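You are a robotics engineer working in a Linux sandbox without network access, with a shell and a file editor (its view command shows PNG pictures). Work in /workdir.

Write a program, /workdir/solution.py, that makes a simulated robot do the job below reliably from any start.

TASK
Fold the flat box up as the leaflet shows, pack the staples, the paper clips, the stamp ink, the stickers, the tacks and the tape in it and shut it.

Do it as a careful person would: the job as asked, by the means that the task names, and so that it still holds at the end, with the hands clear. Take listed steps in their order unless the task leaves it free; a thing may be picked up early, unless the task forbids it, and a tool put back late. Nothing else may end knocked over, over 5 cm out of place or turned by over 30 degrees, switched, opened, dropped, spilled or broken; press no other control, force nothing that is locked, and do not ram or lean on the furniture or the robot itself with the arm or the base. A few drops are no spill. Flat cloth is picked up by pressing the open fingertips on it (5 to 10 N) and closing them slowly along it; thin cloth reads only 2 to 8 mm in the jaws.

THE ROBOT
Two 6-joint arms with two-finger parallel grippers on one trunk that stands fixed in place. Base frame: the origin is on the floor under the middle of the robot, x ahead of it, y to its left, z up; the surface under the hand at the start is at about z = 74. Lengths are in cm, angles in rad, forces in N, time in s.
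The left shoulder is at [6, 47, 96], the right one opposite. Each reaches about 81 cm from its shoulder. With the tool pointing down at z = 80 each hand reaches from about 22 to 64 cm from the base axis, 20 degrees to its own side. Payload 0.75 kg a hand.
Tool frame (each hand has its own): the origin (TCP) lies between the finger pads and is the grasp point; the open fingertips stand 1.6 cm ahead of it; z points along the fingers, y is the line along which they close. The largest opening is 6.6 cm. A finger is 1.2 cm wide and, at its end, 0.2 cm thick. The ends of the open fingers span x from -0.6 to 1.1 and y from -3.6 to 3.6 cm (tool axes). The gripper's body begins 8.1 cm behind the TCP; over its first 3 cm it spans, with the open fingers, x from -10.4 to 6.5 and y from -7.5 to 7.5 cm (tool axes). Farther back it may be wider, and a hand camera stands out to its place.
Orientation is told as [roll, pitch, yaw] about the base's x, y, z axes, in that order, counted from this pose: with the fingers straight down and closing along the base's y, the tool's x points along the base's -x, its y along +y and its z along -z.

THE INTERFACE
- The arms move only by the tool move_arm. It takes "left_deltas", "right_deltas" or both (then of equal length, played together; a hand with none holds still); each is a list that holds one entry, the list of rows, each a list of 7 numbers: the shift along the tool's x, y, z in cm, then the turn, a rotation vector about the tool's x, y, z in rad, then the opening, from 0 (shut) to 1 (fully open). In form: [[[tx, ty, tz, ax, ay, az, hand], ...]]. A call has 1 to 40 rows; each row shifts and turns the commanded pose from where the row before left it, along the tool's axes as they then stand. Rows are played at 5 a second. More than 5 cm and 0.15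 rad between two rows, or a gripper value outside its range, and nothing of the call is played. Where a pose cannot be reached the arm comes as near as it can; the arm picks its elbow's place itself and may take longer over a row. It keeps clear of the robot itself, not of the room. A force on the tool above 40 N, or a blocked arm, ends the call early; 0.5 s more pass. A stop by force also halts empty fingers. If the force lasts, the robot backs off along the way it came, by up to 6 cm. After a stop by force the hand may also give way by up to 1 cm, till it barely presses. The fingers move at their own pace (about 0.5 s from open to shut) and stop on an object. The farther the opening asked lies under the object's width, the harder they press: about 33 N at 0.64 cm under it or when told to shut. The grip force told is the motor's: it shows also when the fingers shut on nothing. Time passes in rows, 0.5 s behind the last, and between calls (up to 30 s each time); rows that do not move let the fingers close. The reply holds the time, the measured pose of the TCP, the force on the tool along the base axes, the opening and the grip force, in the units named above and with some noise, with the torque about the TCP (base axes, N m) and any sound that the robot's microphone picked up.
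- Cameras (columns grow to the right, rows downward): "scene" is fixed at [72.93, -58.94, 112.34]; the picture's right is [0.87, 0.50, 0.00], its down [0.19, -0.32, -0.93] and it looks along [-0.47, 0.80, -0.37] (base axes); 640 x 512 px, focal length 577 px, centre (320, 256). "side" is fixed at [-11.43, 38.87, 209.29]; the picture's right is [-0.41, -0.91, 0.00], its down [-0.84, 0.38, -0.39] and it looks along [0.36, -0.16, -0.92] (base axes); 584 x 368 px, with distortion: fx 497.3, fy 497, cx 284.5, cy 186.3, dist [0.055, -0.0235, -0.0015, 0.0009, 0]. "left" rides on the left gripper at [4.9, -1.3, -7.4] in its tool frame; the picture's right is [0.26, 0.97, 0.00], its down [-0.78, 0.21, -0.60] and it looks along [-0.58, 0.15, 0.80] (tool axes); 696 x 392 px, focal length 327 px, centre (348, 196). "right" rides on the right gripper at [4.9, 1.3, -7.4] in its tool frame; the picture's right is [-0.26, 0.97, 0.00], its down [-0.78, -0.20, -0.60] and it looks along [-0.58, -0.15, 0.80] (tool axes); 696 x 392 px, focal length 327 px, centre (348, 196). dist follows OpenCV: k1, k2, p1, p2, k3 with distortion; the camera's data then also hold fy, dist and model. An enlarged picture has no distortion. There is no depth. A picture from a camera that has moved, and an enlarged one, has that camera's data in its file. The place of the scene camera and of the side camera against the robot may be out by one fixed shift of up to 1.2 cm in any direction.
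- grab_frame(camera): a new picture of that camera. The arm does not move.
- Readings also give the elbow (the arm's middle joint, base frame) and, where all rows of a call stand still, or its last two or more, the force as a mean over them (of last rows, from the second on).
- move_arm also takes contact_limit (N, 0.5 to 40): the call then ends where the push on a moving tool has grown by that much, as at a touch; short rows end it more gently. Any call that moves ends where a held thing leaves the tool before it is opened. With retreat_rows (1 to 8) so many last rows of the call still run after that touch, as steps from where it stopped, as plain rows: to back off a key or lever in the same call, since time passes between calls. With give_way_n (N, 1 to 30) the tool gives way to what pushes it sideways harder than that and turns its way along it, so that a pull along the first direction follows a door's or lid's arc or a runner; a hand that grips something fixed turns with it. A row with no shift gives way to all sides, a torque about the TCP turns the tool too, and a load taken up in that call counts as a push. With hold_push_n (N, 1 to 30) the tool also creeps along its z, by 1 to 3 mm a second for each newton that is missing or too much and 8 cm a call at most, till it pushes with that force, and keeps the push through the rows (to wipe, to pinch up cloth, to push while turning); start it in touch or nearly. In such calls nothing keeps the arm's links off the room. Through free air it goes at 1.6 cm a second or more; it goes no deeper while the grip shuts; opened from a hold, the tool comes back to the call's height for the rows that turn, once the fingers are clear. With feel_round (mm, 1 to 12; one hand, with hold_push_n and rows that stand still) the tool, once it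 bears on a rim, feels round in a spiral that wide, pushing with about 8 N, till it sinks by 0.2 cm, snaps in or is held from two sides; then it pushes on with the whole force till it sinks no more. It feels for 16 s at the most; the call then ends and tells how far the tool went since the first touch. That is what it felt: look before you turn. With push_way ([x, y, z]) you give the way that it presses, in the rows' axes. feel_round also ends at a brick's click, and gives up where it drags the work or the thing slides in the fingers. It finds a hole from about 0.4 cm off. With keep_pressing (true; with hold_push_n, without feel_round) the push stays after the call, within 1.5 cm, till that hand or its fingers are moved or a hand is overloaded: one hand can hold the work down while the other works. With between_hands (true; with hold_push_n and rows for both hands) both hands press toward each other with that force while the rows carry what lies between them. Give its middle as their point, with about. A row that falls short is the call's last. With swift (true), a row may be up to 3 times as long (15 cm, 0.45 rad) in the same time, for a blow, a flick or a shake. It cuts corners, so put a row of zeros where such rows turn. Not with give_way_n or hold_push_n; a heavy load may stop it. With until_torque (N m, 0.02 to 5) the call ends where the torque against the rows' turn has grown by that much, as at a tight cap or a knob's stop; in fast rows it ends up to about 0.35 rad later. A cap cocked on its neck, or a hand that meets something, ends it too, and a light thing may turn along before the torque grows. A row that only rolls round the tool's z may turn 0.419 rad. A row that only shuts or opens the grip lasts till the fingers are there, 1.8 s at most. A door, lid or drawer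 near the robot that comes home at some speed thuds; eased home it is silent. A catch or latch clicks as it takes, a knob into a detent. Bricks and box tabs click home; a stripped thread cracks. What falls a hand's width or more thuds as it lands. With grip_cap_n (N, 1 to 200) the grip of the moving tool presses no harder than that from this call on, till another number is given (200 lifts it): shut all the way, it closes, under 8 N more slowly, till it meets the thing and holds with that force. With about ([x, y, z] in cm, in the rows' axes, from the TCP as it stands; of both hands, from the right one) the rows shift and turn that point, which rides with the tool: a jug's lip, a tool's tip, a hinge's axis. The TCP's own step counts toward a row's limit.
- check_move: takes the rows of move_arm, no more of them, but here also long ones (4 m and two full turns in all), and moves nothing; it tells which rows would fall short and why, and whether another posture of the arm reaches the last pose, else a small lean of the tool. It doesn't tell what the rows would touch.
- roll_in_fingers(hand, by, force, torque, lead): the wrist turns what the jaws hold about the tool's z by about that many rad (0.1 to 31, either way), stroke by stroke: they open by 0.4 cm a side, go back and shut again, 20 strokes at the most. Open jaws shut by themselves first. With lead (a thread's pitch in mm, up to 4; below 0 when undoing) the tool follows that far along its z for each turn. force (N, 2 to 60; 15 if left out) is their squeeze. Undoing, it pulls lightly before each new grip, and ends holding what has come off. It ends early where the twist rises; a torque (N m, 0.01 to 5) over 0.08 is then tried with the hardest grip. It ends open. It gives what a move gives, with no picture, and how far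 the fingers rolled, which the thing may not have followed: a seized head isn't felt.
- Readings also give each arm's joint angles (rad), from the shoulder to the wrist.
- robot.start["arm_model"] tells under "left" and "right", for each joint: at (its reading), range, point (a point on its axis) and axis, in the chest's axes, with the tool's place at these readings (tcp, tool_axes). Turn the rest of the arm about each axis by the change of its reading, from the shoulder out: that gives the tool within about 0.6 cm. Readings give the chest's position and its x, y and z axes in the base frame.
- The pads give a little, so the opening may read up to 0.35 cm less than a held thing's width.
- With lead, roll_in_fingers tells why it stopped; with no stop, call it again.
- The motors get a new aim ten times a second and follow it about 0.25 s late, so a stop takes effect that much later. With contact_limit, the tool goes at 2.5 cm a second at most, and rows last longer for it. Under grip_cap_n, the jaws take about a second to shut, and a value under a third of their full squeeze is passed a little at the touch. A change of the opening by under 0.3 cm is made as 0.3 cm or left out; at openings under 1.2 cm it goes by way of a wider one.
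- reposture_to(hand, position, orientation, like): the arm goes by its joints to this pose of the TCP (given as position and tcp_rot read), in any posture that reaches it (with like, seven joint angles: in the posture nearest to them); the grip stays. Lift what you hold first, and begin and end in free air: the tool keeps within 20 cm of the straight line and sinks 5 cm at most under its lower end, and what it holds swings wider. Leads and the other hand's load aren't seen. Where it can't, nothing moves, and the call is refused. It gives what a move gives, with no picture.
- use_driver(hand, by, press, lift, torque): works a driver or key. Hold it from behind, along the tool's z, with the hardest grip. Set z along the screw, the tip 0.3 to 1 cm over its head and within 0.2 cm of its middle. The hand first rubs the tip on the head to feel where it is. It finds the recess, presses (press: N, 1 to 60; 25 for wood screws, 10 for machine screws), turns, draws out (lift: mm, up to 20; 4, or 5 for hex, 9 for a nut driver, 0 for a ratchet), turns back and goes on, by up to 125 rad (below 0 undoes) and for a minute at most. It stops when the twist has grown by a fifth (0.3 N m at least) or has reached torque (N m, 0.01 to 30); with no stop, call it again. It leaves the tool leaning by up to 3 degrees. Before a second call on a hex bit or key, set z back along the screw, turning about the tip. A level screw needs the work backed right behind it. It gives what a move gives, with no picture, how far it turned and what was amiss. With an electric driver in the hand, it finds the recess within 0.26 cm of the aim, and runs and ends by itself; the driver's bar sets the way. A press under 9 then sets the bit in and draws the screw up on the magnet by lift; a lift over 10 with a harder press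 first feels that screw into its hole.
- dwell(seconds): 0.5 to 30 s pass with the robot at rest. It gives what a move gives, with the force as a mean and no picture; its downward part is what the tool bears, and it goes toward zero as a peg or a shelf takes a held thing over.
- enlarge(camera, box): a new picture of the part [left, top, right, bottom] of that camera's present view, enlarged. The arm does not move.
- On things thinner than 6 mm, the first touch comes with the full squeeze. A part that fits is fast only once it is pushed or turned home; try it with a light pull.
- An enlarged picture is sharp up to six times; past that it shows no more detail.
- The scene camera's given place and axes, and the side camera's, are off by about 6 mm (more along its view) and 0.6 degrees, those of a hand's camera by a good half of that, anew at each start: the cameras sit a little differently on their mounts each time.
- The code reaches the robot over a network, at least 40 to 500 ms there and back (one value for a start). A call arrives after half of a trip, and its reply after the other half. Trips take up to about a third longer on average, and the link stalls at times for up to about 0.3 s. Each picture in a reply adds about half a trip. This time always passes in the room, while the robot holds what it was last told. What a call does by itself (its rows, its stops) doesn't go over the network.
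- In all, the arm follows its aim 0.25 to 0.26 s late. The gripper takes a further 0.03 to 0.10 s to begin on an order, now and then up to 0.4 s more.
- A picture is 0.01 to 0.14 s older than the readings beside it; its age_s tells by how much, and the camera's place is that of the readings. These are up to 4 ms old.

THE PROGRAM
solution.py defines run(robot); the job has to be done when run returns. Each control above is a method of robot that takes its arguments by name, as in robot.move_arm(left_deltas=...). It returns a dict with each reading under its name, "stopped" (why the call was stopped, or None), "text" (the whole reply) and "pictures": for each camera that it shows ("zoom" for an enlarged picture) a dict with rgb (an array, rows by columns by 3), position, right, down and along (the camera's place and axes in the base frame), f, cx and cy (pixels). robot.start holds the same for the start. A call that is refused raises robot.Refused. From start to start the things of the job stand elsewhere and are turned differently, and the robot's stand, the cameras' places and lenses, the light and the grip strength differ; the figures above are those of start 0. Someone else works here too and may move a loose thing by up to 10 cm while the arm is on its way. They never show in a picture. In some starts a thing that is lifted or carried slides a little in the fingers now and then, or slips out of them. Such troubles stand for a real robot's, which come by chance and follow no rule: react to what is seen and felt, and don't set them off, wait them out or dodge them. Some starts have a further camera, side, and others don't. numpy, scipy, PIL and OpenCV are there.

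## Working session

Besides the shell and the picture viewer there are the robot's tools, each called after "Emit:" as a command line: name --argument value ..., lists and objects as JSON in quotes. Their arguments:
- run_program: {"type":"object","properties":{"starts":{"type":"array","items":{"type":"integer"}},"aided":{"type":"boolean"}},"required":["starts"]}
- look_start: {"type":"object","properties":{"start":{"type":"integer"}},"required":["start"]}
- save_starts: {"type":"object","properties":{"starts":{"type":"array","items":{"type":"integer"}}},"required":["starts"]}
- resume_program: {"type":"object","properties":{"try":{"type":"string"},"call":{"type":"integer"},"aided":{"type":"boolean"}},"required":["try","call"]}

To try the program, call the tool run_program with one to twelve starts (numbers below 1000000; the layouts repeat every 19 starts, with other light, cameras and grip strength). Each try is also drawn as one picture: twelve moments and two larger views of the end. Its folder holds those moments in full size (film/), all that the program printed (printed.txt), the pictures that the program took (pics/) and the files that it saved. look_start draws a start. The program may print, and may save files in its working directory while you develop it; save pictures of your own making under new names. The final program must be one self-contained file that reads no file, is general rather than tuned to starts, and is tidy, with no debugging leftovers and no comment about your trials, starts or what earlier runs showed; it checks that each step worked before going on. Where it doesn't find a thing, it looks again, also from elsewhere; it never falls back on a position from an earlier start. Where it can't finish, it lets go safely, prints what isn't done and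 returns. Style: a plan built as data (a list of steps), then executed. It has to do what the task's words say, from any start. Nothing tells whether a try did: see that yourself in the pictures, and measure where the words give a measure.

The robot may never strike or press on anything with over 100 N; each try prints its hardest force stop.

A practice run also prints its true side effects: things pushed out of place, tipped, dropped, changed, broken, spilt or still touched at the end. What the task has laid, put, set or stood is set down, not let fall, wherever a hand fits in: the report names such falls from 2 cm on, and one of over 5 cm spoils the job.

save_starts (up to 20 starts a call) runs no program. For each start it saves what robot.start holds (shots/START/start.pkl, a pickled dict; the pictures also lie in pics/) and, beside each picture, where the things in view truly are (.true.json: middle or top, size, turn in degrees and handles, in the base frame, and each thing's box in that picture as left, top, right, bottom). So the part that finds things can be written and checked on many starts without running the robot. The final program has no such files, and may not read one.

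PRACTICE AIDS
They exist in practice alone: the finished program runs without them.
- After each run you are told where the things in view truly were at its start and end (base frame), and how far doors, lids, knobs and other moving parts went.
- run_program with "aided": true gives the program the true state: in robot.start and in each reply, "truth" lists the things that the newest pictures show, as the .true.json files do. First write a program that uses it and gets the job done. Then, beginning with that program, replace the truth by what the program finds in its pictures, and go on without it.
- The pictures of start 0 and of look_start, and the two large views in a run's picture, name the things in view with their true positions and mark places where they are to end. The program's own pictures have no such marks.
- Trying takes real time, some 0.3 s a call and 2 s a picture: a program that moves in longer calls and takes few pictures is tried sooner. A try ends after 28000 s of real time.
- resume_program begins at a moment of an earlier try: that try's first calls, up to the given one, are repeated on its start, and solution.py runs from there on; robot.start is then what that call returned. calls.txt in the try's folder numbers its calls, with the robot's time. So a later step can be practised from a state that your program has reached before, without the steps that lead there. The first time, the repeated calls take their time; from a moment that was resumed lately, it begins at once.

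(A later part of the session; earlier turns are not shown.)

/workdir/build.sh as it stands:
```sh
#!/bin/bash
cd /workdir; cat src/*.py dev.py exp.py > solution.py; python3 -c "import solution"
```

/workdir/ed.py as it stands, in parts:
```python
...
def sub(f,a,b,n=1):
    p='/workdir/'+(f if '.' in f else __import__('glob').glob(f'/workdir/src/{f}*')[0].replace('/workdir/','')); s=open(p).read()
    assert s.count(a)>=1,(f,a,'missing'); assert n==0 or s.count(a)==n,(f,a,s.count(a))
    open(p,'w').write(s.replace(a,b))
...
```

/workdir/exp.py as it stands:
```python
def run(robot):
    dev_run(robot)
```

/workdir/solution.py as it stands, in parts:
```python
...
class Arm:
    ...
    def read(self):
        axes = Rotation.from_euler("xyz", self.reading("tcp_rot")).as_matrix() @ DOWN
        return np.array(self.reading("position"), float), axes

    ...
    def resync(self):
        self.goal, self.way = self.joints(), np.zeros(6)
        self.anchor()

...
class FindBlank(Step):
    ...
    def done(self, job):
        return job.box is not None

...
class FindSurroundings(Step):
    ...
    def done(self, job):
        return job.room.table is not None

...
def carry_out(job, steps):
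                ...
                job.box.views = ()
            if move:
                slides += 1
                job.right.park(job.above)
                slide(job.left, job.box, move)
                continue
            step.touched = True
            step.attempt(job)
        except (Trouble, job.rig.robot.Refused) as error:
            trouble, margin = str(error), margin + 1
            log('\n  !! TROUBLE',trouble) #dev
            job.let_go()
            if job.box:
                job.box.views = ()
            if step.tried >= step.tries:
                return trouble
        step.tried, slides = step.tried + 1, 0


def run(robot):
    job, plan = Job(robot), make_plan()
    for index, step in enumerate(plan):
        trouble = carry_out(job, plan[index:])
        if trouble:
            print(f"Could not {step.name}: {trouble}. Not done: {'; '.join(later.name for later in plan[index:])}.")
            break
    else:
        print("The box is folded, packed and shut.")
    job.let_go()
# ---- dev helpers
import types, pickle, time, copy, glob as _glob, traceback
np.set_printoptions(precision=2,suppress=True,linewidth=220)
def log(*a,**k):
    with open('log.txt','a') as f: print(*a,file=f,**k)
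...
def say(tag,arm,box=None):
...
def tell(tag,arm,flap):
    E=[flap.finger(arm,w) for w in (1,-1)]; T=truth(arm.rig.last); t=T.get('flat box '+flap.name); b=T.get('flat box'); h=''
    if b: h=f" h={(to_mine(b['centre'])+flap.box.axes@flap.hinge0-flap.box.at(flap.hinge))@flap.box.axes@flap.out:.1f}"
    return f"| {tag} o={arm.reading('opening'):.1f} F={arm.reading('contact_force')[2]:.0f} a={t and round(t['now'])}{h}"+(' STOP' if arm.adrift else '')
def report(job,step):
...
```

```bash
cd /workdir && sed -n 1,330p src/80_steps.py
```

```text
# ---------------------------------------------------------------- the steps

class Job:
    """The robot and all that is known of the things."""

    def __init__(self, robot):
        self.rig = Rig(robot)
        self.left, self.right, self.room = self.rig.left, self.rig.right, self.rig.room
        self.box, self.views, self.matches, self.goods = None, [], [], {}

    @property
    def above(self):
        return self.box.above if self.box else TABLE + 14

    def other(self, arm):
        return self.right if arm is self.left else self.left

    def let_go(self):
        """Opens the fingers and draws both hands out of the work; a thing that is still held is set down first."""
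        for arm in (self.right, self.left):
            arm.push = Arm.push
            try:
                point, axes = forward(arm.side, arm.goal)
                if arm.carrying and arm.reading("opening") > 1.5:
                    with suppress(Trouble):
                        arm.move((np.r_[point[:2], TABLE + 2], axes), contact_limit=8)
                    point = arm.pose()[0]
                arm.carrying = False
                if point[2] < self.above + 6:
                    arm.grip(max(arm.opening, min(arm.reading("opening") + 2, SPAN)), grip_cap_n=200)
                    arm.move(backed(forward(arm.side, arm.goal), 6))
                arm.park(self.above)
            except Trouble:
                arm.resync()


class Step:
    """Something to get done: what the hands need room for, how it is looked at, when it is done, and one try at it."""

    tries, tried, touched = 4, 0, False

    def needs(self, box):
        return []

    def look(self, job):
        pass


class FindBlank(Step):
    name, tries = "find the flat box", 3

    def done(self, job):
        return job.box is not None

    def attempt(self, job):
        job.views = [overlook(arm, *OVERLOOKS[arm.side][self.tried]) for arm in (job.left, job.right)]
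        scene = View(job.rig.robot.grab_frame(camera="scene")["pictures"]["scene"])
        box, fit = max(map(spot_blank, [*job.views, scene]), key=lambda found: found[1])
        if fit < 0.3:
            raise Trouble("the flat box is not in view")
        job.room.leaflet = leaning_board(box.edges()[0][:, 0].max() - 1, box.origin[1] + 6, 0, 25)
        job.right.park()
        matches = []
        for arm in (job.left, job.right):
            for q in lookouts(arm, box, 6):
                view = look_from(arm, q, box.above)
                rim = lock_on_blank(view, spot_blank(view, box)[0])
                job.views.append(view)
                if len(rim[0]) > 25:
                    matches.append((view, rim))
                    misfits = calibrate(job.rig, box, matches)
            arm.park()
        while len(matches) > 9 and misfits.max() > 1.3:
            del matches[int(misfits.argmax())]
            misfits = calibrate(job.rig, box, matches)
        log('misfits',misfits,[len(m[1][0]) for m in matches])
        if len(matches) < 7 or misfits.max() > 1.5 + 0.4 * self.tried:
            raise Trouble("the pictures of the flat box do not agree")
        job.box, job.matches = box, matches


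class FindSurroundings(Step):
    name, tries = "find the leaflet and the tray", 3

    def done(self, job):
        return job.room.table is not None

    def attempt(self, job):
        box, room = job.box, job.room
        foot = room.leaflet[0] + [0, (0, -12, 12)[self.tried], 0]
        places = stations(job.left, [foot + [6, 0, 9]], (34, 42), box.above, list(product(range(-60, 61, 15), (-25, -10), (0,))))
        places.sort(key=lambda q: forward("left", q)[0][1])
        job.views += [look_from(job.left, places[int(share * len(places))], box.above) for share in (0.05, 0.5, 0.95) if places]
        job.left.park()
        job.views.append(overlook(job.right, *OVERLOOKS["right"][1 + self.tried]))
        job.right.park()
        for view in job.views:
            view.point, view.axes = view.arm.camera(view.joints)
        room.tray, leaflet = find_tray(job.views), find_leaflet(box, job.views)
        if room.tray is None or (leaflet is None and self.tried < self.tries - 1):
            raise Trouble("the tray or the leaflet is not in view")
        room.leaflet = leaflet or room.leaflet
        corners = [room.tray[0] + room.tray[1][:, :2] @ (TRAY_HALF * signs) for signs in product((1, -1), repeat=2)]
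        corners += [leaflet[0] + k * 20 * leaflet[1][:, 1] + 12 * X for k in (1, -1) if leaflet]
        room.widen_table([*corners, *box.edges()[0]])
        job.views = []


class FeelHeight(Step):
    """Pictures tell poorly how far the fingers are from the table: a few touches settle that."""

    name, tries = "feel how high the box lies", 2
    TOUCHES = (("right", 52, 5), ("right", 62, 40), ("left", 52, 40), ("left", 50, 0), ("left", 28, 0), ("left", 32, -40))

    def done(self, job):
        return not job.matches

    def attempt(self, job):
        touches = []
        for side, far, lean in self.TOUCHES:
            arm = job.rig.arms[side]
            pose = touch_pose(arm, job.box, far, lean)
            if pose:
                job.other(arm).park()
                touches.append(touch(arm, job.box, pose))
        calibrate(job.rig, job.box, job.matches, touches)
        job.matches = []


class FeelTable(Step):
    """Beyond the lid's end there may be more room than between the bench and the leaflet."""

    name = "feel how far the table goes"

    def done(self, job):
        return self.touched

    def attempt(self, job):
        shoulder, beside = SHOULDER["left"], job.box.origin[1] + 54 - SHOULDER["left"][1]
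        for ahead in (max(50 ** 2 - beside ** 2, 30 ** 2) ** 0.5, 24):
            point = np.array([shoulder[0] + ahead, shoulder[1] + beside, job.box.origin[2]])
            with suppress(Trouble):
                touch(job.left, job.box, by_tip(point, rot(Z, np.degrees(np.arctan2(beside, ahead))) @ DOWN))
                job.room.widen_table([point])


class Raise(Step):
    """Creases a flap and leaves it standing."""

    tries = 9
    FLAPS = {  # A place on the crease, the way out, the width; the angle that is enough, and how far it is bent for that.
        "left side": ((-10.15, 0), (-1, 0), 5.35, 83, 154),
        "right side": ((10.15, 0), (1, 0), 5.35, 83, 154),
        "inner wall": ((0, -14.65), (0, -1), 5.15, 10, 40),
        "left lid wing": ((-9.7, 23), (-1, 0), 4.55, 87, 164),
        "right lid wing": ((9.7, 23), (1, 0), 4.55, 87, 164),
        "lid flap": ((0, 30.45), (0, 1), 4.5, 50, 106),
    }

    def __init__(self, flap):
        self.name, self.flap = f"raise the {flap}", flap
        *self.shape, self.enough, self.to = self.FLAPS[flap]

    def angle(self, box):
        return box.bend[self.flap] if box.bend[self.flap] > 12 else 0

    def needs(self, box):
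        return [("left", [Flap(box, *self.shape, sense).key_poses(self.angle(box)) for sense in (1, -1)])]

    def look(self, job):
        inspect(job.left, job.box, [self.flap], [self.flap] * self.touched)

    def done(self, job):
        return job.box.bend[self.flap] >= self.enough

    def attempt(self, job):
        box, arm, angle = job.box, job.left, self.angle(job.box)
        flap = min((Flap(box, *self.shape, sense) for sense in (1, -1)), key=lambda flap: arm.effort(flap.key_poses(angle)))
        hinge = flap.hinge.copy()
        box.loosen({self.flap: 0.8 * self.to + 5})
        flap.name,flap.hinge0=self.flap,hinge.copy() #dev
        arm.begin(flap.key_poses(angle), SPAN, box.above)
        if angle > self.enough - 12:
            self.to += 5
        reached = lever(arm, flap, angle, 0.4) if angle < 30 else fold(arm, flap, angle, 0.4, self.to)
        box.origin = box.at((flap.hinge - hinge) * [1, 1, 0])
        box.bend[self.flap] = max(rest_after(reached or 0), angle)


class TurnEar(Step):
    """An ear has to be nearly square to its side: one that overhangs the next wall jams it."""

    def __init__(self, hand, end):
        self.ear, self.side, self.signs = f"{hand} {end} ear", f"{hand} side", (HANDED[hand], -1 if end == "front" else 1)
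        self.name = f"turn in the {self.ear}"

    def key_poses(self, box, sense):
        over, back = ear_paths(box, *self.signs, sense)
        return over[::3] + back[-1:]

    def needs(self, box):
        return [("left", [self.key_poses(box, sense) for sense in (1, -1)])]

    def look(self, job):
        inspect(job.left, job.box, [self.ear], [self.ear, self.side], 0.35 if self.done(job) else 0.13)

    def done(self, job):
        return job.box.bend[self.ear] > 78 - 4 * max(self.tried - 1, 0)

    def attempt(self, job):
        box, arm = job.box, job.left
        over, back = ear_paths(box, *self.signs, min((1, -1), key=lambda sense: arm.effort(self.key_poses(box, sense))))
        wide = SPAN if box.bend[self.ear] < 30 else 4.5
        arm.begin(over, wide, box.above)
        pinch(arm, over[0], wide)
        box.loosen({self.ear: 115})
        arm.move(*over[1:], turn=0.147)
        arm.hold(4)
        say('bent',arm,box) #dev
        arm.move(*back, turn=0.147)
        arm.grip(3.0)
        box.bend[self.ear] = 86


class RaiseFrontWall(Step):
    """The left hand holds the box down while the right one creases the front wall."""

    name = "raise the front wall"
    PANELS = ["front wall", "wall top", "inner wall"]

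    @staticmethod
    def lifts(box):
        return [lift_path(box, u, sense) for u in (-7, -2, 3) for sense in (-1, 1)]

    def needs(self, box):
        return [("left", [[on_floor(box, 0, 3.5, -X)]]), ("right", [path[1::4] for path in self.lifts(box)])]

    def look(self, job):
        inspect(job.left, job.box, ["front wall"], self.PANELS * self.touched, 0.2)

    def done(self, job):
        return job.box.bend["front wall"] > 28

    @staticmethod
    def hold_box(job):
        pose = on_floor(job.box, 0, 3.5, -X)
        job.left.begin([pose], SPAN, job.above)
        hold_down(job.left, pose, 20)
        job.left.push = Arm.push

    def attempt(self, job):
        box, right = job.box, job.right
        *path, back, off, away = roomiest(right, box, self.lifts(box))
        self.hold_box(job)
        right.begin(path, 0, box.above)
        right.move(path[0])
        right.settle()
        box.loosen({"front wall": 65, "wall top": 12})
        right.move(*path[1:3], step=1.5)
        say('under',right,box) #dev
        right.move(*path[3:6], step=1.5)
        say('half',right,box) #dev
        right.move(*path[6:], step=1.5)
        right.hold(2)
        say('up',right,box) #dev
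        right.move(back, off, away)
        box.bend["front wall"] = 45
        right.park(box.above)


class CreaseWallTop(Step):
    """The inner wall hangs on two creases, and only the outer one gives by itself: the other one is bent between the fingers."""

    name = "crease the top of the front wall"
    PANELS = ["wall top", "inner wall"]

    @staticmethod
    def key_poses(box, sense):
        (hold,), over, _ = crease_paths(box, sense)
        return [backed(hold, 7.5), hold, over[-1]]

    def needs(self, box):
        return [("left", [self.key_poses(box, sense) for sense in (1, -1)])]

    def look(self, job):
        inspect(job.left, job.box, ["front wall", "inner wall"], ["front wall", *self.PANELS] * self.touched, 0.2)

    def done(self, job):
        return self.touched and job.box.bend["wall top"] + job.box.bend["inner wall"] > 48

    def attempt(self, job):
        box, arm = job.box, job.left
        sense = min((1, -1), key=lambda k: arm.effort(self.key_poses(box, k)))
        (hold,), over, back = crease_paths(box, sense)
        job.rig.box=box #dev
        arm.begin(self.key_poses(box, sense), 3.0, box.above)
        arm.move(backed(hold[:2], 7.5), hold[:2])
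        arm.settle()
        pinch(arm, hold, 3.0)
        box.loosen({"wall top": 80})
        say('hold',arm,box) #dev
        arm.insist(over)
        arm.hold(2)
        say('held',arm,box) #dev
        arm.move(*back)
        arm.grip(3.0)
        arm.move(backed(back[-1][:2], 7))
        say('off',arm,box) #dev
        box.bend.update({"front wall": 42, "wall top": 44, "inner wall": 20})


class RollInnerWall(RaiseFrontWall):
    """The left hand holds the box down while the right one rolls the inner wall over the ears; then the left one presses it shut."""

    name = "roll the inner wall over the ears"

    def needs(self, box):
        return [("left", [[on_floor(box, 0, 3.5, -X)]]), ("right", [roll_path(box)[::5]]), ("left", [wipe_path(box)[1::4]])]

    def done(self, job):
        return job.rig.clicks > 0 and job.box.bend["front wall"] > 75

    def attempt(self, job):
        box, left, right = job.box, job.left, job.right
        roll = roll_path(box)
        job.rig.box=box #dev
        box.loosen(dict(zip(self.PANELS, (92, 95, 110))))
        self.hold_box(job)
        right.begin(roll, roll[0][2], box.above)
        right.move(roll[0])
```

```bash
cd /workdir && sed -n 331,600p src/80_steps.py
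```

```text
        right.settle()
        right.insist(roll[1:], step=1.5)
        before = right.pose()[0]
        left.rise(TABLE + 10)
        say('over',right,box) #dev
        box.origin += (right.pose()[0] - before) * [1, 1, 0]
        wipe = wipe_path(box)
        left.begin(wipe, wipe[0][2], TABLE + 10)
        left.move(wipe[0])
        left.settle()
        left.move(*wipe[1:3], step=0.7)
        say('beside',left,box) #dev
        left.insist(wipe[3:4], step=0.4)
        right.move(backed(roll[-1], 8))
        left.insist([*wipe[4:], wipe[-1]], step=0.4)
        left.grip(0)
        box.origin += box.axes[:, 1] * ((left.pose()[0] - box.at(0, -8.35, 0)) @ box.axes[:, 1])
        say('pinched',left,box) #dev
        right.park(box.above)
        for u, lean in SEATS:
            if job.rig.clicks < 2 and 0.5 < left.reading("opening") < 1.6:
                left.grip(1.5)
                seat_tabs(left, box, u, lean)
        left.grip(4)
        box.bend.update(zip(self.PANELS, (90, 85, 95) if job.rig.clicks else (50, 45, 55)))


class ClickTabs(Step):
    name = "click the inner wall's tabs home"

    def needs(self, box):
        return [("left", [[astride_front(box, u, -8.35, 0.8, 3, lean) for u, lean in SEATS[:3]]])]

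    def look(self, job):
        if self.tried and not self.done(job):
            inspect(job.left, job.box, ["front wall"], ["front wall"])

    def done(self, job):
        return job.rig.clicks >= 2

    def attempt(self, job):
        box, arm, (u, lean) = job.box, job.left, SEATS[self.tried]
        arm.begin([astride_front(box, u, -8.35, 0.8, 0)], 3.5, box.above)
        seat_tabs(arm, box, u, lean)
        arm.grip(3.5)


class Pack(Step):
    """Sets one of the goods in the box; what the left hand cannot reach, the right one first brings nearer."""

    tries = 10
    hidden = None  # The thing as it stood when the hand, about to take it, could not make it out; if it is still there, it is taken.

    def __init__(self, good):
        self.name, self.good = f"pack the {good}", good

    def needs(self, box):
        slot = box.at(*GOODS[self.good][2], CARD)
        return [("left", [from_above([grasp(slot, box.yaw + turn, 0, 5)], box.above) for turn in (0, 180)])]

    def spot(self, job, view):
        """Notes the goods that a picture shows; tells whether it is now sure where this step's own is."""
        seen = {name: spot_good(job.room, job.box, view, name) for name in GOODS}
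        for name, good in seen.items():
            known = job.goods.get(name)
            if good and (good.sure or not known or np.linalg.norm(good.place - known.place) > 2.5):
                job.goods[name] = good
        log('[',seen[self.good] and f'{seen[self.good].fit:.2f}'+'S'*seen[self.good].sure,']',end=' ')
        if not seen[self.good]:
            job.goods.pop(self.good, None)
        return self.good in job.goods and job.goods[self.good].sure

    @staticmethod
    def look_at(job, place, earlier):
        """A picture of a place, as steeply from above as can be, and not from where an earlier one was taken."""
        arm = job.left if np.linalg.norm((place - SHOULDER["left"])[:2]) < 56 else job.right
        job.other(arm).park(job.above)

        def cost(q):
            eye = arm.camera(q - arm.offset)[0]
            return 0.15 * np.abs(q - arm.goal).max() - 4 * unit(eye - place)[2] + sum(np.linalg.norm(eye - view.point) < 7 for view in earlier)

        return look_from(arm, min(stations(arm, [place], (22, 28, 34), job.above), key=cost, default=arm.goal), job.above)

    def look(self, job):
        if not self.touched:
            inspect(job.left, job.box, ["base"])
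            if self.good in job.goods and job.goods[self.good].sure and not self.done(job):
                return
        tray, box, views = job.room.tray[0], job.box.origin, []
        around = [job.goods[self.good].place] if self.good in job.goods else []
        around += [tray, tray - 8 * X, tray + 8 * X, (box + tray) / 2, box, tray - 14 * Y, box + 16 * X, box - 14 * X, box + 20 * Y]
        while len(views) < 14 and (around or self.good in job.goods):
            views.append(self.look_at(job, job.goods[self.good].place if self.good in job.goods else around.pop(0), views))
            if self.spot(job, views[-1]):
                return
        raise Trouble(f"the {self.good} cannot be found")

    def done(self, job):
        return job.goods[self.good].inside(job.box)

    def attempt(self, job):
        for _ in range(3):
            good, others = job.goods[self.good], [good for good in job.goods.values() if good.name != self.good]
            direct = packing(job.rig, job.box, good, others)
            arm = job.left if direct else job.right
            taking, putting, width = direct or handing(job.rig, job.box, good, others)
            above = (*backed((taking[0] + 2 * taking[1][:, 0], taking[1]), 5.5), SPAN)
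            job.other(arm).park(job.above)
            arm.begin([above, taking], SPAN, job.above)
            arm.move(above)
            arm.settle()
            if not self.spot(job, arm.picture()):
                if not self.hidden or good.differs(self.hidden):
                    self.hidden = good
                    return
                job.goods[self.good] = good
            seen = job.goods[self.good]
            if not seen.differs(good):
                turn = rot(Z, seen.turned_from(good))
                taking = seen.place + turn @ (taking[0] - good.place), turn @ taking[1], taking[2]
                take(arm, taking, width)
                seen.move_with(taking, putting)
                put(arm, putting, width, job.above if direct else TABLE + 8)
                return


class StandLid(Step):
    """The right hand holds the box while the left one lifts the lid by a wing and then carries it over from behind."""

    name, tries = "stand the back wall up with the lid", 3
    SCOOP = ((8, 0, 40), (18, 2, 40), (30, 4, 35), (46, 8, 25), (62, 12, 15), (78, 16, 10), (88, 22, 10), (90, 34, 10))

    @staticmethod
    def holds(box):
        return [[backed(pose, 7), pose] for pose in (on_side(box, -1, -3, 45, sense) for sense in (1, -1))]

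    @staticmethod
    def lifts(box):
        return [[on_wing(box, 1, lift, sense) for lift in range(0, 71, 10)] for sense in (1, -1)]

    def scoops(self, box):
        paths = [[behind_lid(box, *state, sense) for state in self.SCOOP] for sense in (1, -1)]
        return [[(path[0][0] + box.axes @ [0, 3.5, 0.3], *path[0][1:]), *path] for path in paths]

    def needs(self, box):
        return [("right", self.holds(box)), ("left", [path[::2] for path in self.lifts(box)]), ("left", [path[::2] for path in self.scoops(box)])]

    def look(self, job):
        inspect(job.left, job.box, ["lid", "left side"], ["back wall", "lid"] * self.touched)

    def done(self, job):
        return job.box.bend["back wall"] > 35

    def attempt(self, job):
        box, left, right = job.box, job.left, job.right
        hold, lift = right.easiest(self.holds(box)), left.easiest(self.lifts(box)) if box.bend["back wall"] < 15 else None
        box.loosen({"back wall": 70, "lid": 60})
        left.park(box.above)
        right.begin(hold, 3.5, TABLE + 14)
        right.move(*[(*pose[:2], 3.5) for pose in hold])
        if lift:
            left.begin([backed(lift[0], 5), *lift], 3.5, TABLE + 12)
            left.move((*backed(lift[0], 5)[:2], 3.5))
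            pinch(left, lift[0], 3.5)
        pinch(right, hold[1], 3.5)
        if lift:
            left.move(*lift)
            left.hold(4)
            left.move(*lift[-2:2:-1])
            left.grip(3.5)
            left.move(backed(lift[3][:2], 6))
            say('lifted',left,box) #dev
        scoop = left.easiest(self.scoops(box))
        left.begin(scoop, 0, TABLE + 19)
        left.move(*scoop)
        left.hold(4)
        left.move(*scoop[-2:3:-1])
        left.shift(box.axes @ [0, 4, 4])
        box.bend.update({"back wall": 53, "lid": 14})
        right.grip(3.5)
        right.move(hold[0][:2])
        right.park(TABLE + 14)


class ShutLid(Step):
    """The left hand brings the lid down while the right one tucks its flap in behind the front wall."""

    name = "shut the lid"
    OVER = ((40, 12), (45, 20), (55, 35), (70, 42), (85, 50), (90, 58), (90, 64))
    DOWN = ((70, (-7.0, 8.0)), (74, (-7.0, 6.9)), (78, (-7.4, 6.5)))  # The lid's angle, and where the flap is then held.

    def overs(self, box):
        paths = [[astride_lid(box, *state, sense) for state in self.OVER] for sense in (1, -1)]
        return [[(path[0][0] + box.axes @ [0, 9, 0], *path[0][1:]), *path, (path[-1][0] - 1.5 * box.axes[:, 1], *path[-1][1:])] for path in paths]

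    @staticmethod
    def tucks(box):
        return [[from_front(box, place, sense) for place in ((-11, 5), (-9.1, 3.5), (-12.5, 10), (-6.9, 6.4))] for sense in (1, -1)]

    def needs(self, box):
        return [("left", [path[::2] for path in self.overs(box)]), ("right", self.tucks(box))]

    def look(self, job):
        inspect(job.left, job.box, ["front wall", "back wall"], ["back wall", "lid", "lid flap"] * self.touched, 0.13 + 0.15 * self.touched)

    def done(self, job):
        return job.box.bend["back wall"] > 78 and job.box.bend["back wall"] + job.box.bend["lid"] > 174

    def attempt(self, job):
        box, left, right = job.box, job.left, job.right
        tucks, overs = self.tucks(box), self.overs(box)
        tuck, over = right.easiest(tucks), left.easiest(overs)
        front, back = 1 if tuck is tucks[0] else -1, 1 if over is overs[0] else -1
        job.rig.box=box #dev
        left.park(box.above)
        right.begin(tuck, 0, TABLE + 10)
        right.move(tuck[0])
        right.settle()
        right.move(tuck[1])
        left.begin(over, SPAN, box.above)
        left.move(over[0])
        left.settle()
        box.loosen({"back wall": 95, "lid": 100, "lid flap": 105})
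        box.bend.update({"back wall": 50, "lid": 48})
        left.move(*over[1:])
        say('over',left,box) #dev
        right.move(from_front(box, (-13, 5.5), front))
        box.origin += box.axes[:, 1] * ((left.pose()[0] - over[-2][0]) @ box.axes[:, 1])
        left.insist([astride_lid(box, 90, 66, back)] * 2)
        right.move(*[from_front(box, place, front) for place in ((-13, 10.5), on_flap(66, 35))])
        right.settle()
        say('ready',right,box) #dev
        right.move(*[from_front(box, on_flap(66, bend), front) for bend in (60, 75, 90)], step=0.5)
        right.insist([from_front(box, on_flap(66, bend), front) for bend in (100, 108)], step=0.5)
        for lid, place in self.DOWN:
            left.insist([astride_lid(box, 90, lid, back)], step=0.3)
            right.insist([from_front(box, place, front)], step=0.5)
        left.insist([astride_lid(box, 90, 82, back)] * 2, step=0.3)
        right.move(from_front(box, (-12, 9), front))
        left.insist([astride_lid(box, 90, lid, back) for lid in (88, 93, 95, 95)], step=0.3)
        left.hold(3)
        say('home',left,box) #dev
        left.move(astride_lid(box, 90, 70, back), *over[-3::-1])
        right.park(TABLE + 12)
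        left.hold(3)
        say('off',left,box) #dev
```

```bash
cd /workdir && cp -r src src_bak8 && cat ed.py && cat > e_.py <<'EOF'
from ed import *
sub('90','''        except (Trouble, job.rig.robot.Refused) as error:
            trouble, margin = str(error), margin + 1
            log('\\n  !! TROUBLE',trouble) #dev
''','''        except Exception as error:  # Whatever has gone wrong, the hands let go and the step is looked at anew.
            trouble, margin = str(error), margin + 1
            print(f"Trying to {step.name}: {trouble}.")
            log('\\n  !! TROUBLE',trouble if isinstance(error,Trouble) else traceback.format_exc()) #dev
''')
sub('80','''            except Trouble:
                arm.resync()
''','''            except (Trouble, self.rig.robot.Refused):
                arm.resync()
''')
sub('90','''            break
    else:
        print("The box''','''            break
        print(f"Done at {job.rig.last['t']:.0f} s: {step.name}.")
    else:
        print("The box''')
EOF
python3 e_.py && cat > strip.py <<'EOF'
"""Builds the clean program from src."""
import glob, re, ast
text = "".join(open(f).read() for f in sorted(glob.glob('/workdir/src/*.py')))
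out = []
for line in text.split('\n'):
    s = line.strip()
    if s.endswith('#dev') or re.match(r'(if \w+: )?(log|say)\(', s):
        continue
    out.append(line)
text = '\n'.join(out).rstrip('\n') + '\n'
head = open('/workdir/head.txt').read()
open('/workdir/solution.py', 'w').write(head + text)
tree = ast.parse(text)
for w in ('log(', 'say(', 'tell(', 'report(', 'VERBOSE', '#dev', 'rig.box', 'traceback', 'truth'):
    assert not re.search(r'(?<![\w.])' + re.escape(w), text), w
# undefined or unused names
import builtins, symtable
top = symtable.symtable(text, 'solution.py', 'exec')
defined = {s.get_name() for s in top.get_symbols() if s.is_assigned() or s.is_imported() or s.is_namespace()}
used = set()
def walk(t):
    for s in t.get_symbols():
        if s.is_referenced() and (s.is_global() or t is top):
            used.add(s.get_name())
        if t.get_type() == 'function' and s.is_local() and not s.is_referenced() and s.get_name() not in ('_', 'self') and not s.get_name().startswith('.'):
            if not any(s.get_name() in [x.get_name() for x in c.get_symbols()] or any(s.get_name() in [x.get_name() for x in d.get_symbols()] for d in c.get_children()) for c in t.get_children()):
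                print('unused local', t.get_name(), s.get_name())
    for c in t.get_children():
        walk(c)
walk(top)
print('undefined', sorted(n for n in used - defined if not hasattr(builtins, n)))
print('unused', sorted(defined - used))
methods = {n.name for c in ast.walk(tree) if isinstance(c, ast.ClassDef) for n in c.body if isinstance(n, ast.FunctionDef)}
attrs = {n.attr for n in ast.walk(tree) if isinstance(n, ast.Attribute)}
print('unused methods', sorted(m for m in methods - attrs if not m.startswith('__')))
print(len(out), 'lines; longest', max(map(len, out)))
EOF
cat > head.txt <<'EOF'
"""Folds the flat mailer box up, packs the six goods in it and shuts it.

The plan (make_plan) is a list of steps. Each step is looked at, tried, and looked at again until it is seen to be done.
Lengths are in cm and forces in N; joint angles are in rad, all other angles in degrees.
"""

EOF
python3 strip.py && ./build.sh
```

```text
import sys,re
def sub(f,a,b,n=1):
    p='/workdir/'+(f if '.' in f else __import__('glob').glob(f'/workdir/src/{f}*')[0].replace('/workdir/','')); s=open(p).read()
    assert s.count(a)>=1,(f,a,'missing'); assert n==0 or s.count(a)==n,(f,a,s.count(a))
    open(p,'w').write(s.replace(a,b))
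def between(f,a,b,new):
    p='/workdir/'+(f if '.' in f else __import__('glob').glob(f'/workdir/src/{f}*')[0].replace('/workdir/','')); s=open(p).read()
    assert s.count(a)==1,(f,a,s.count(a)); i=s.index(a); j=s.index(b,i+len(a)) if b else len(s)
    open(p,'w').write(s[:i]+new+s[j:])
unused local tip_jacobian q
unused local tip_jacobian end
unused local postures s
unused local postures pitch
unused local hull half
unused local travel middle
unused local play row
unused local slopes points
unused local gaps blank
unused local gaps own
unused local heights own
unused local votes points
unused local inspect loose
unused local lift_path wall
unused local lift_path radius
unused local lift_path begin
unused local crease_paths wall
unused local roll_path gap
unused local roll_path wall
unused local wipe_path box
unused local wipe_path u
unused local handing turn
unused local elbow_room margin
unused local best_places fine
unused local slide_holds box
unused local needs box
unused local look job
unused local done job
unused local needs box
unused local needs box
unused local lifts box
unused local needs box
unused local needs box
unused local needs slot
unused local spot view
unused local lifts box
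unused local lifts sense
unused local scoops box
unused local scoops sense
unused local overs box
unused local overs sense
unused local tucks box
unused local tucks sense
undefined []
unused ['_', 'run', 'trace']
unused methods []
2328 lines; longest 172
```

Emit:
run_program --starts '[102,113,121,132,95,100,101,103,104,105,107,109]' --aided true

```text
start 102: the program ran to its end; ended at 2229 s after 1208 calls; force stops 1, the hardest at 44 N; side effects: none; picture: runs/128_start102/film.png
truly, at the start (base frame, cm): flat box middle [26.5, 5.1, 74.1], turned 13.0 degrees; staples middle [35.6, -34.9, 75.3], turned 5.0 degrees; flat box inside top [26.5, 5.3, 74.3], turned 13.0 degrees; paper clips middle [44.4, -34.5, 75.4], turned -2.0 degrees; stamp ink middle [35.3, -27.1, 75.7], turned 4.0 degrees; stickers middle [44.1, -26.7, 75.3], turned 0.0 degrees; tacks middle [35.0, -19.3, 75.4], turned 7.0 degrees; tape middle [43.8, -18.9, 75.3], turned -1.0 degrees; flat box right side middle [39.0, 7.9, 74.1], turned to 0.0 degrees (shut 90.0, open 0.0); flat box right front ear middle [41.5, -3.1, 74.1], turned to -0.0 degrees (shut 90.0, open 0.0); flat box front wall middle [29.0, -5.9, 74.1], turned to -0.0 degrees (shut 90.0, open 0.0); flat box wall top middle [29.6, -8.8, 74.1], turned to -0.0 degrees (shut 90.0, open 0.0); flat box inner wall middle [30.3, -11.7, 74.1], turned to -0.0 degrees (shut 90.0, open 0.0); flat box right back ear middle [36.6, 18.9, 74.1], turned to 0.0 degrees (shut 90.0, open 0.0); flat box back wall middle [24.0, 16.2, 74.1], turned to -0.0 degrees (shut 90.0, open 0.0); flat box leaflet middle [58.2, 15.8, 87.3], turned -92.0 degrees
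truly, at the end (base frame, cm): flat box middle [35.4, 18.1, 74.1], turned 11.0 degrees; staples middle [41.0, 16.4, 75.2], turned 10.0 degrees; paper clips middle [30.7, 14.6, 75.3], turned 11.0 degrees; stamp ink middle [34.3, 21.6, 75.6], turned 10.0 degrees; stickers middle [40.0, 21.9, 75.2], turned 10.0 degrees; tacks middle [28.5, 20.2, 75.3], turned 10.0 degrees; tape middle [35.7, 16.0, 75.2], turned 28.0 degrees; grey goods tray middle [39.7, -26.9, 74.6], turned 2.0 degrees; flat box back wall middle [33.8, 26.7, 76.8], turned to 87.8 degrees (shut 90.0, open 0.0); flat box left back ear middle [26.8, 25.0, 76.8], turned to 89.5 degrees (shut 90.0, open 0.0); flat box lid middle [35.3, 18.8, 79.1], turned to 94.5 degrees (shut 90.0, open 0.0); flat box left lid wing middle [26.0, 16.8, 77.1], turned to 96.7 degrees (shut 90.0, open 0.0); flat box right side middle [45.4, 19.9, 76.8], turned to 89.7 degrees (shut 90.0, open 0.0); flat box left side middle [25.4, 16.2, 76.8], turned to 89.7 degrees (shut 90.0, open 0.0); flat box wall top middle [37.0, 9.9, 79.5], turned to 83.1 degrees (shut 90.0, open 0.0); flat box lid flap middle [36.8, 10.7, 76.6], turned to 85.3 degrees (shut 90.0, open 0.0)
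truly, parts that move: flat box right side turns from 90 (shut) to 0 (open) degrees: 0 at the start, 0 to 148.6 on the way, 89.7 at the end; flat box right front ear turns from 90 (shut) to 0 (open) degrees: -0 at the start, -29.3 to 158.5 on the way, 89.6 at the end; flat box front wall turns from 90 (shut) to 0 (open) degrees: -0 at the start, -0.2 to 90.7 on the way, 89.5 at the end; flat box wall top turns from 90 (shut) to 0 (open) degrees: -0 at the start, -0 to 104.6 on the way, 83.1 at the end; flat box inner wall turns from 90 (shut) to 0 (open) degrees: -0 at the start, -0 to 109.7 on the way, 96.1 at the end; flat box right back ear turns from 90 (shut) to 0 (open) degrees: 0 at the start, -29.7 to 151.3 on the way, 89.5 at the end; flat box back wall turns from 90 (shut) to 0 (open) degrees: -0 at the start, -2.8 to 90.5 on the way, 87.8 at the end; flat box lid turns from 90 (shut) to 0 (open) degrees: 0 at the start, -0.5 to 94.6 on the way, 94.5 at the end
Trying to raise the right side: the left or right hand was stopped on its way.
Trying to raise the left side: the box is not seen clearly.
Trying to roll the inner wall over the ears: the right hand was stopped on its way.

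start 113: the program ran to its end; ended at 1796 s after 1048 calls; force stops 0; side effects: none; picture: runs/128_start113/film.png
truly, at the start (base frame, cm): flat box middle [47.1, 18.3, 74.1], turned -6.0 degrees; staples middle [69.9, -18.8, 75.3], turned 125.0 degrees; flat box inside top [47.1, 18.5, 74.3], turned -6.0 degrees; paper clips middle [65.2, -11.4, 75.4], turned 118.0 degrees; stamp ink middle [63.4, -23.0, 75.7], turned 124.0 degrees; stickers middle [58.6, -15.6, 75.3], turned 120.0 degrees; tacks middle [56.8, -27.2, 75.4], turned 127.0 degrees; tape middle [52.1, -19.8, 75.3], turned 119.0 degrees; flat box left front ear middle [33.3, 8.4, 74.1], turned to -0.0 degrees (shut 90.0, open 0.0); flat box left side middle [34.4, 19.6, 74.1], turned to 0.0 degrees (shut 90.0, open 0.0); grey goods tray middle [61.0, -19.3, 74.6], turned 122.0 degrees; flat box inner wall middle [45.4, 1.2, 74.1], turned to -0.0 degrees (shut 90.0, open 0.0); flat box front wall middle [46.0, 7.1, 74.1], turned to -0.0 degrees (shut 90.0, open 0.0); flat box wall top middle [45.7, 4.1, 74.1], turned to -0.0 degrees (shut 90.0, open 0.0); flat box left back ear middle [35.5, 30.8, 74.1], turned to 0.0 degrees (shut 90.0, open 0.0); flat box back wall middle [48.3, 29.6, 74.1], turned to -0.0 degrees (shut 90.0, open 0.0)
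truly, at the end (base frame, cm): flat box middle [41.7, 11.5, 74.1], turned -4.0 degrees; staples middle [46.5, 8.1, 75.2], turned 177.0 degrees; flat box inside top [41.7, 11.7, 74.3], turned -4.0 degrees; paper clips middle [36.2, 9.4, 75.3], turned 176.0 degrees; stamp ink middle [41.5, 15.0, 75.6], turned 176.0 degrees; stickers middle [47.6, 13.7, 75.2], turned 176.0 degrees; tacks middle [35.7, 14.8, 75.3], turned 176.0 degrees; tape middle [41.9, 9.2, 75.2], turned 140.0 degrees; flat box left back ear middle [35.1, 20.3, 76.8], turned to 89.5 degrees (shut 90.0, open 0.0); flat box back wall middle [42.3, 20.3, 76.8], turned to 87.8 degrees (shut 90.0, open 0.0); flat box left lid wing middle [32.3, 12.6, 77.1], turned to 95.7 degrees (shut 90.0, open 0.0); flat box lid middle [41.7, 12.2, 79.1], turned to 94.5 degrees (shut 90.0, open 0.0); flat box right back ear middle [49.5, 19.4, 76.8], turned to 89.5 degrees (shut 90.0, open 0.0); flat box left side middle [31.6, 12.2, 76.8], turned to 90.3 degrees (shut 90.0, open 0.0); flat box right lid wing middle [51.2, 11.4, 77.1], turned to 96.8 degrees (shut 90.0, open 0.0); flat box right side middle [51.8, 10.9, 76.8], turned to 89.7 degrees (shut 90.0, open 0.0)
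truly, parts that move: flat box left front ear turns from 90 (shut) to 0 (open) degrees: -0 at the start, -40.3 to 155.8 on the way, 89.6 at the end; flat box left side turns from 90 (shut) to 0 (open) degrees: 0 at the start, 0 to 149.8 on the way, 90.3 at the end; flat box inner wall turns from 90 (shut) to 0 (open) degrees: -0 at the start, -0 to 110.2 on the way, 98.5 at the end; flat box front wall turns from 90 (shut) to 0 (open) degrees: -0 at the start, -0.2 to 91 on the way, 89.5 at the end; flat box wall top turns from 90 (shut) to 0 (open) degrees: -0 at the start, -0.1 to 97.4 on the way, 80.6 at the end; flat box left back ear turns from 90 (shut) to 0 (open) degrees: 0 at the start, -40.2 to 155.9 on the way, 89.5 at the end; flat box back wall turns from 90 (shut) to 0 (open) degrees: -0 at the start, -0.9 to 90.5 on the way, 87.8 at the end; flat box left lid wing turns from 90 (shut) to 0 (open) degrees: 0 at the start, 0 to 162.4 on the way, 95.7 at the end

start 121: the program ran to its end; ended at 2067 s after 1281 calls; force stops 0; side effects: none; picture: runs/128_start121/film.png
truly, at the start (base frame, cm): flat box middle [26.5, 5.1, 74.1], turned 13.0 degrees; staples middle [35.6, -34.9, 75.3], turned 5.0 degrees; flat box inside top [26.5, 5.3, 74.3], turned 13.0 degrees; paper clips middle [44.4, -34.5, 75.4], turned -2.0 degrees; stamp ink middle [35.3, -27.1, 75.7], turned 4.0 degrees; stickers middle [44.1, -26.7, 75.3], turned 0.0 degrees; tacks middle [35.0, -19.3, 75.4], turned 7.0 degrees; tape middle [43.8, -18.9, 75.3], turned -1.0 degrees; grey goods tray middle [39.7, -26.9, 74.6], turned 2.0 degrees; flat box front wall middle [29.0, -5.9, 74.1], turned to -0.0 degrees (shut 90.0, open 0.0); flat box wall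 top middle [29.6, -8.8, 74.1], turned to -0.0 degrees (shut 90.0, open 0.0); flat box right side middle [39.0, 7.9, 74.1], turned to 0.0 degrees (shut 90.0, open 0.0); flat box inner wall middle [30.3, -11.7, 74.1], turned to -0.0 degrees (shut 90.0, open 0.0); flat box right front ear middle [41.5, -3.1, 74.1], turned to -0.0 degrees (shut 90.0, open 0.0); flat box left side middle [14.0, 2.3, 74.1], turned to 0.0 degrees (shut 90.0, open 0.0); flat box left front ear middle [16.5, -8.6, 74.1], turned to -0.0 degrees (shut 90.0, open 0.0)
truly, at the end (base frame, cm): flat box middle [35.7, 17.8, 74.1], turned 10.0 degrees; staples middle [41.3, 16.0, 75.2], turned 11.0 degrees; flat box inside top [35.7, 17.9, 74.3], turned 10.0 degrees; paper clips middle [30.6, 14.5, 75.3], turned 10.0 degrees; stamp ink middle [34.8, 21.2, 75.6], turned 11.0 degrees; stickers middle [40.7, 21.3, 75.2], turned 10.0 degrees; tacks middle [28.7, 20.0, 75.3], turned 10.0 degrees; tape middle [35.7, 15.7, 75.2], turned 20.0 degrees; grey goods tray middle [39.7, -26.9, 74.6], turned 2.0 degrees; flat box back wall middle [34.2, 26.4, 76.8], turned to 87.8 degrees (shut 90.0, open 0.0); flat box right back ear middle [41.4, 27.2, 76.8], turned to 89.5 degrees (shut 90.0, open 0.0); flat box left back ear middle [27.1, 24.7, 76.8], turned to 89.7 degrees (shut 90.0, open 0.0); flat box lid middle [35.6, 18.5, 79.1], turned to 94.5 degrees (shut 90.0, open 0.0); flat box right lid wing middle [44.9, 19.9, 77.1], turned to 96.7 degrees (shut 90.0, open 0.0); flat box left lid wing middle [26.3, 16.5, 77.1], turned to 95.9 degrees (shut 90.0, open 0.0); flat box right side middle [45.7, 19.5, 76.8], turned to 89.7 degrees (shut 90.0, open 0.0)
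truly, parts that move: flat box front wall turns from 90 (shut) to 0 (open) degrees: -0 at the start, -0 to 90.5 on the way, 89.5 at the end; flat box wall top turns from 90 (shut) to 0 (open) degrees: -0 at the start, -0 to 101.3 on the way, 80.3 at the end; flat box right side turns from 90 (shut) to 0 (open) degrees: 0 at the start, 0 to 156.8 on the way, 89.7 at the end; flat box inner wall turns from 90 (shut) to 0 (open) degrees: -0 at the start, -0 to 109.9 on the way, 98.8 at the end; flat box right front ear turns from 90 (shut) to 0 (open) degrees: -0 at the start, -64.8 to 155 on the way, 89.6 at the end; flat box left side turns from 90 (shut) to 0 (open) degrees: 0 at the start, 0 to 158.7 on the way, 89.7 at the end; flat box left front ear turns from 90 (shut) to 0 (open) degrees: -0 at the start, -72.4 to 160.7 on the way, 89.6 at the end; flat box lid turns from 90 (shut) to 0 (open) degrees: 0 at the start, -0.5 to 94.5 on the way, 94.5 at the end
Trying to raise the right side: the box is not seen clearly.
Trying to raise the left side: the left or right hand was stopped on its way.

start 132: the program ran to its end; ended at 1744 s after 1152 calls; force stops 2, the hardest at 42 N; side effects: none; picture: runs/128_start132/film.png
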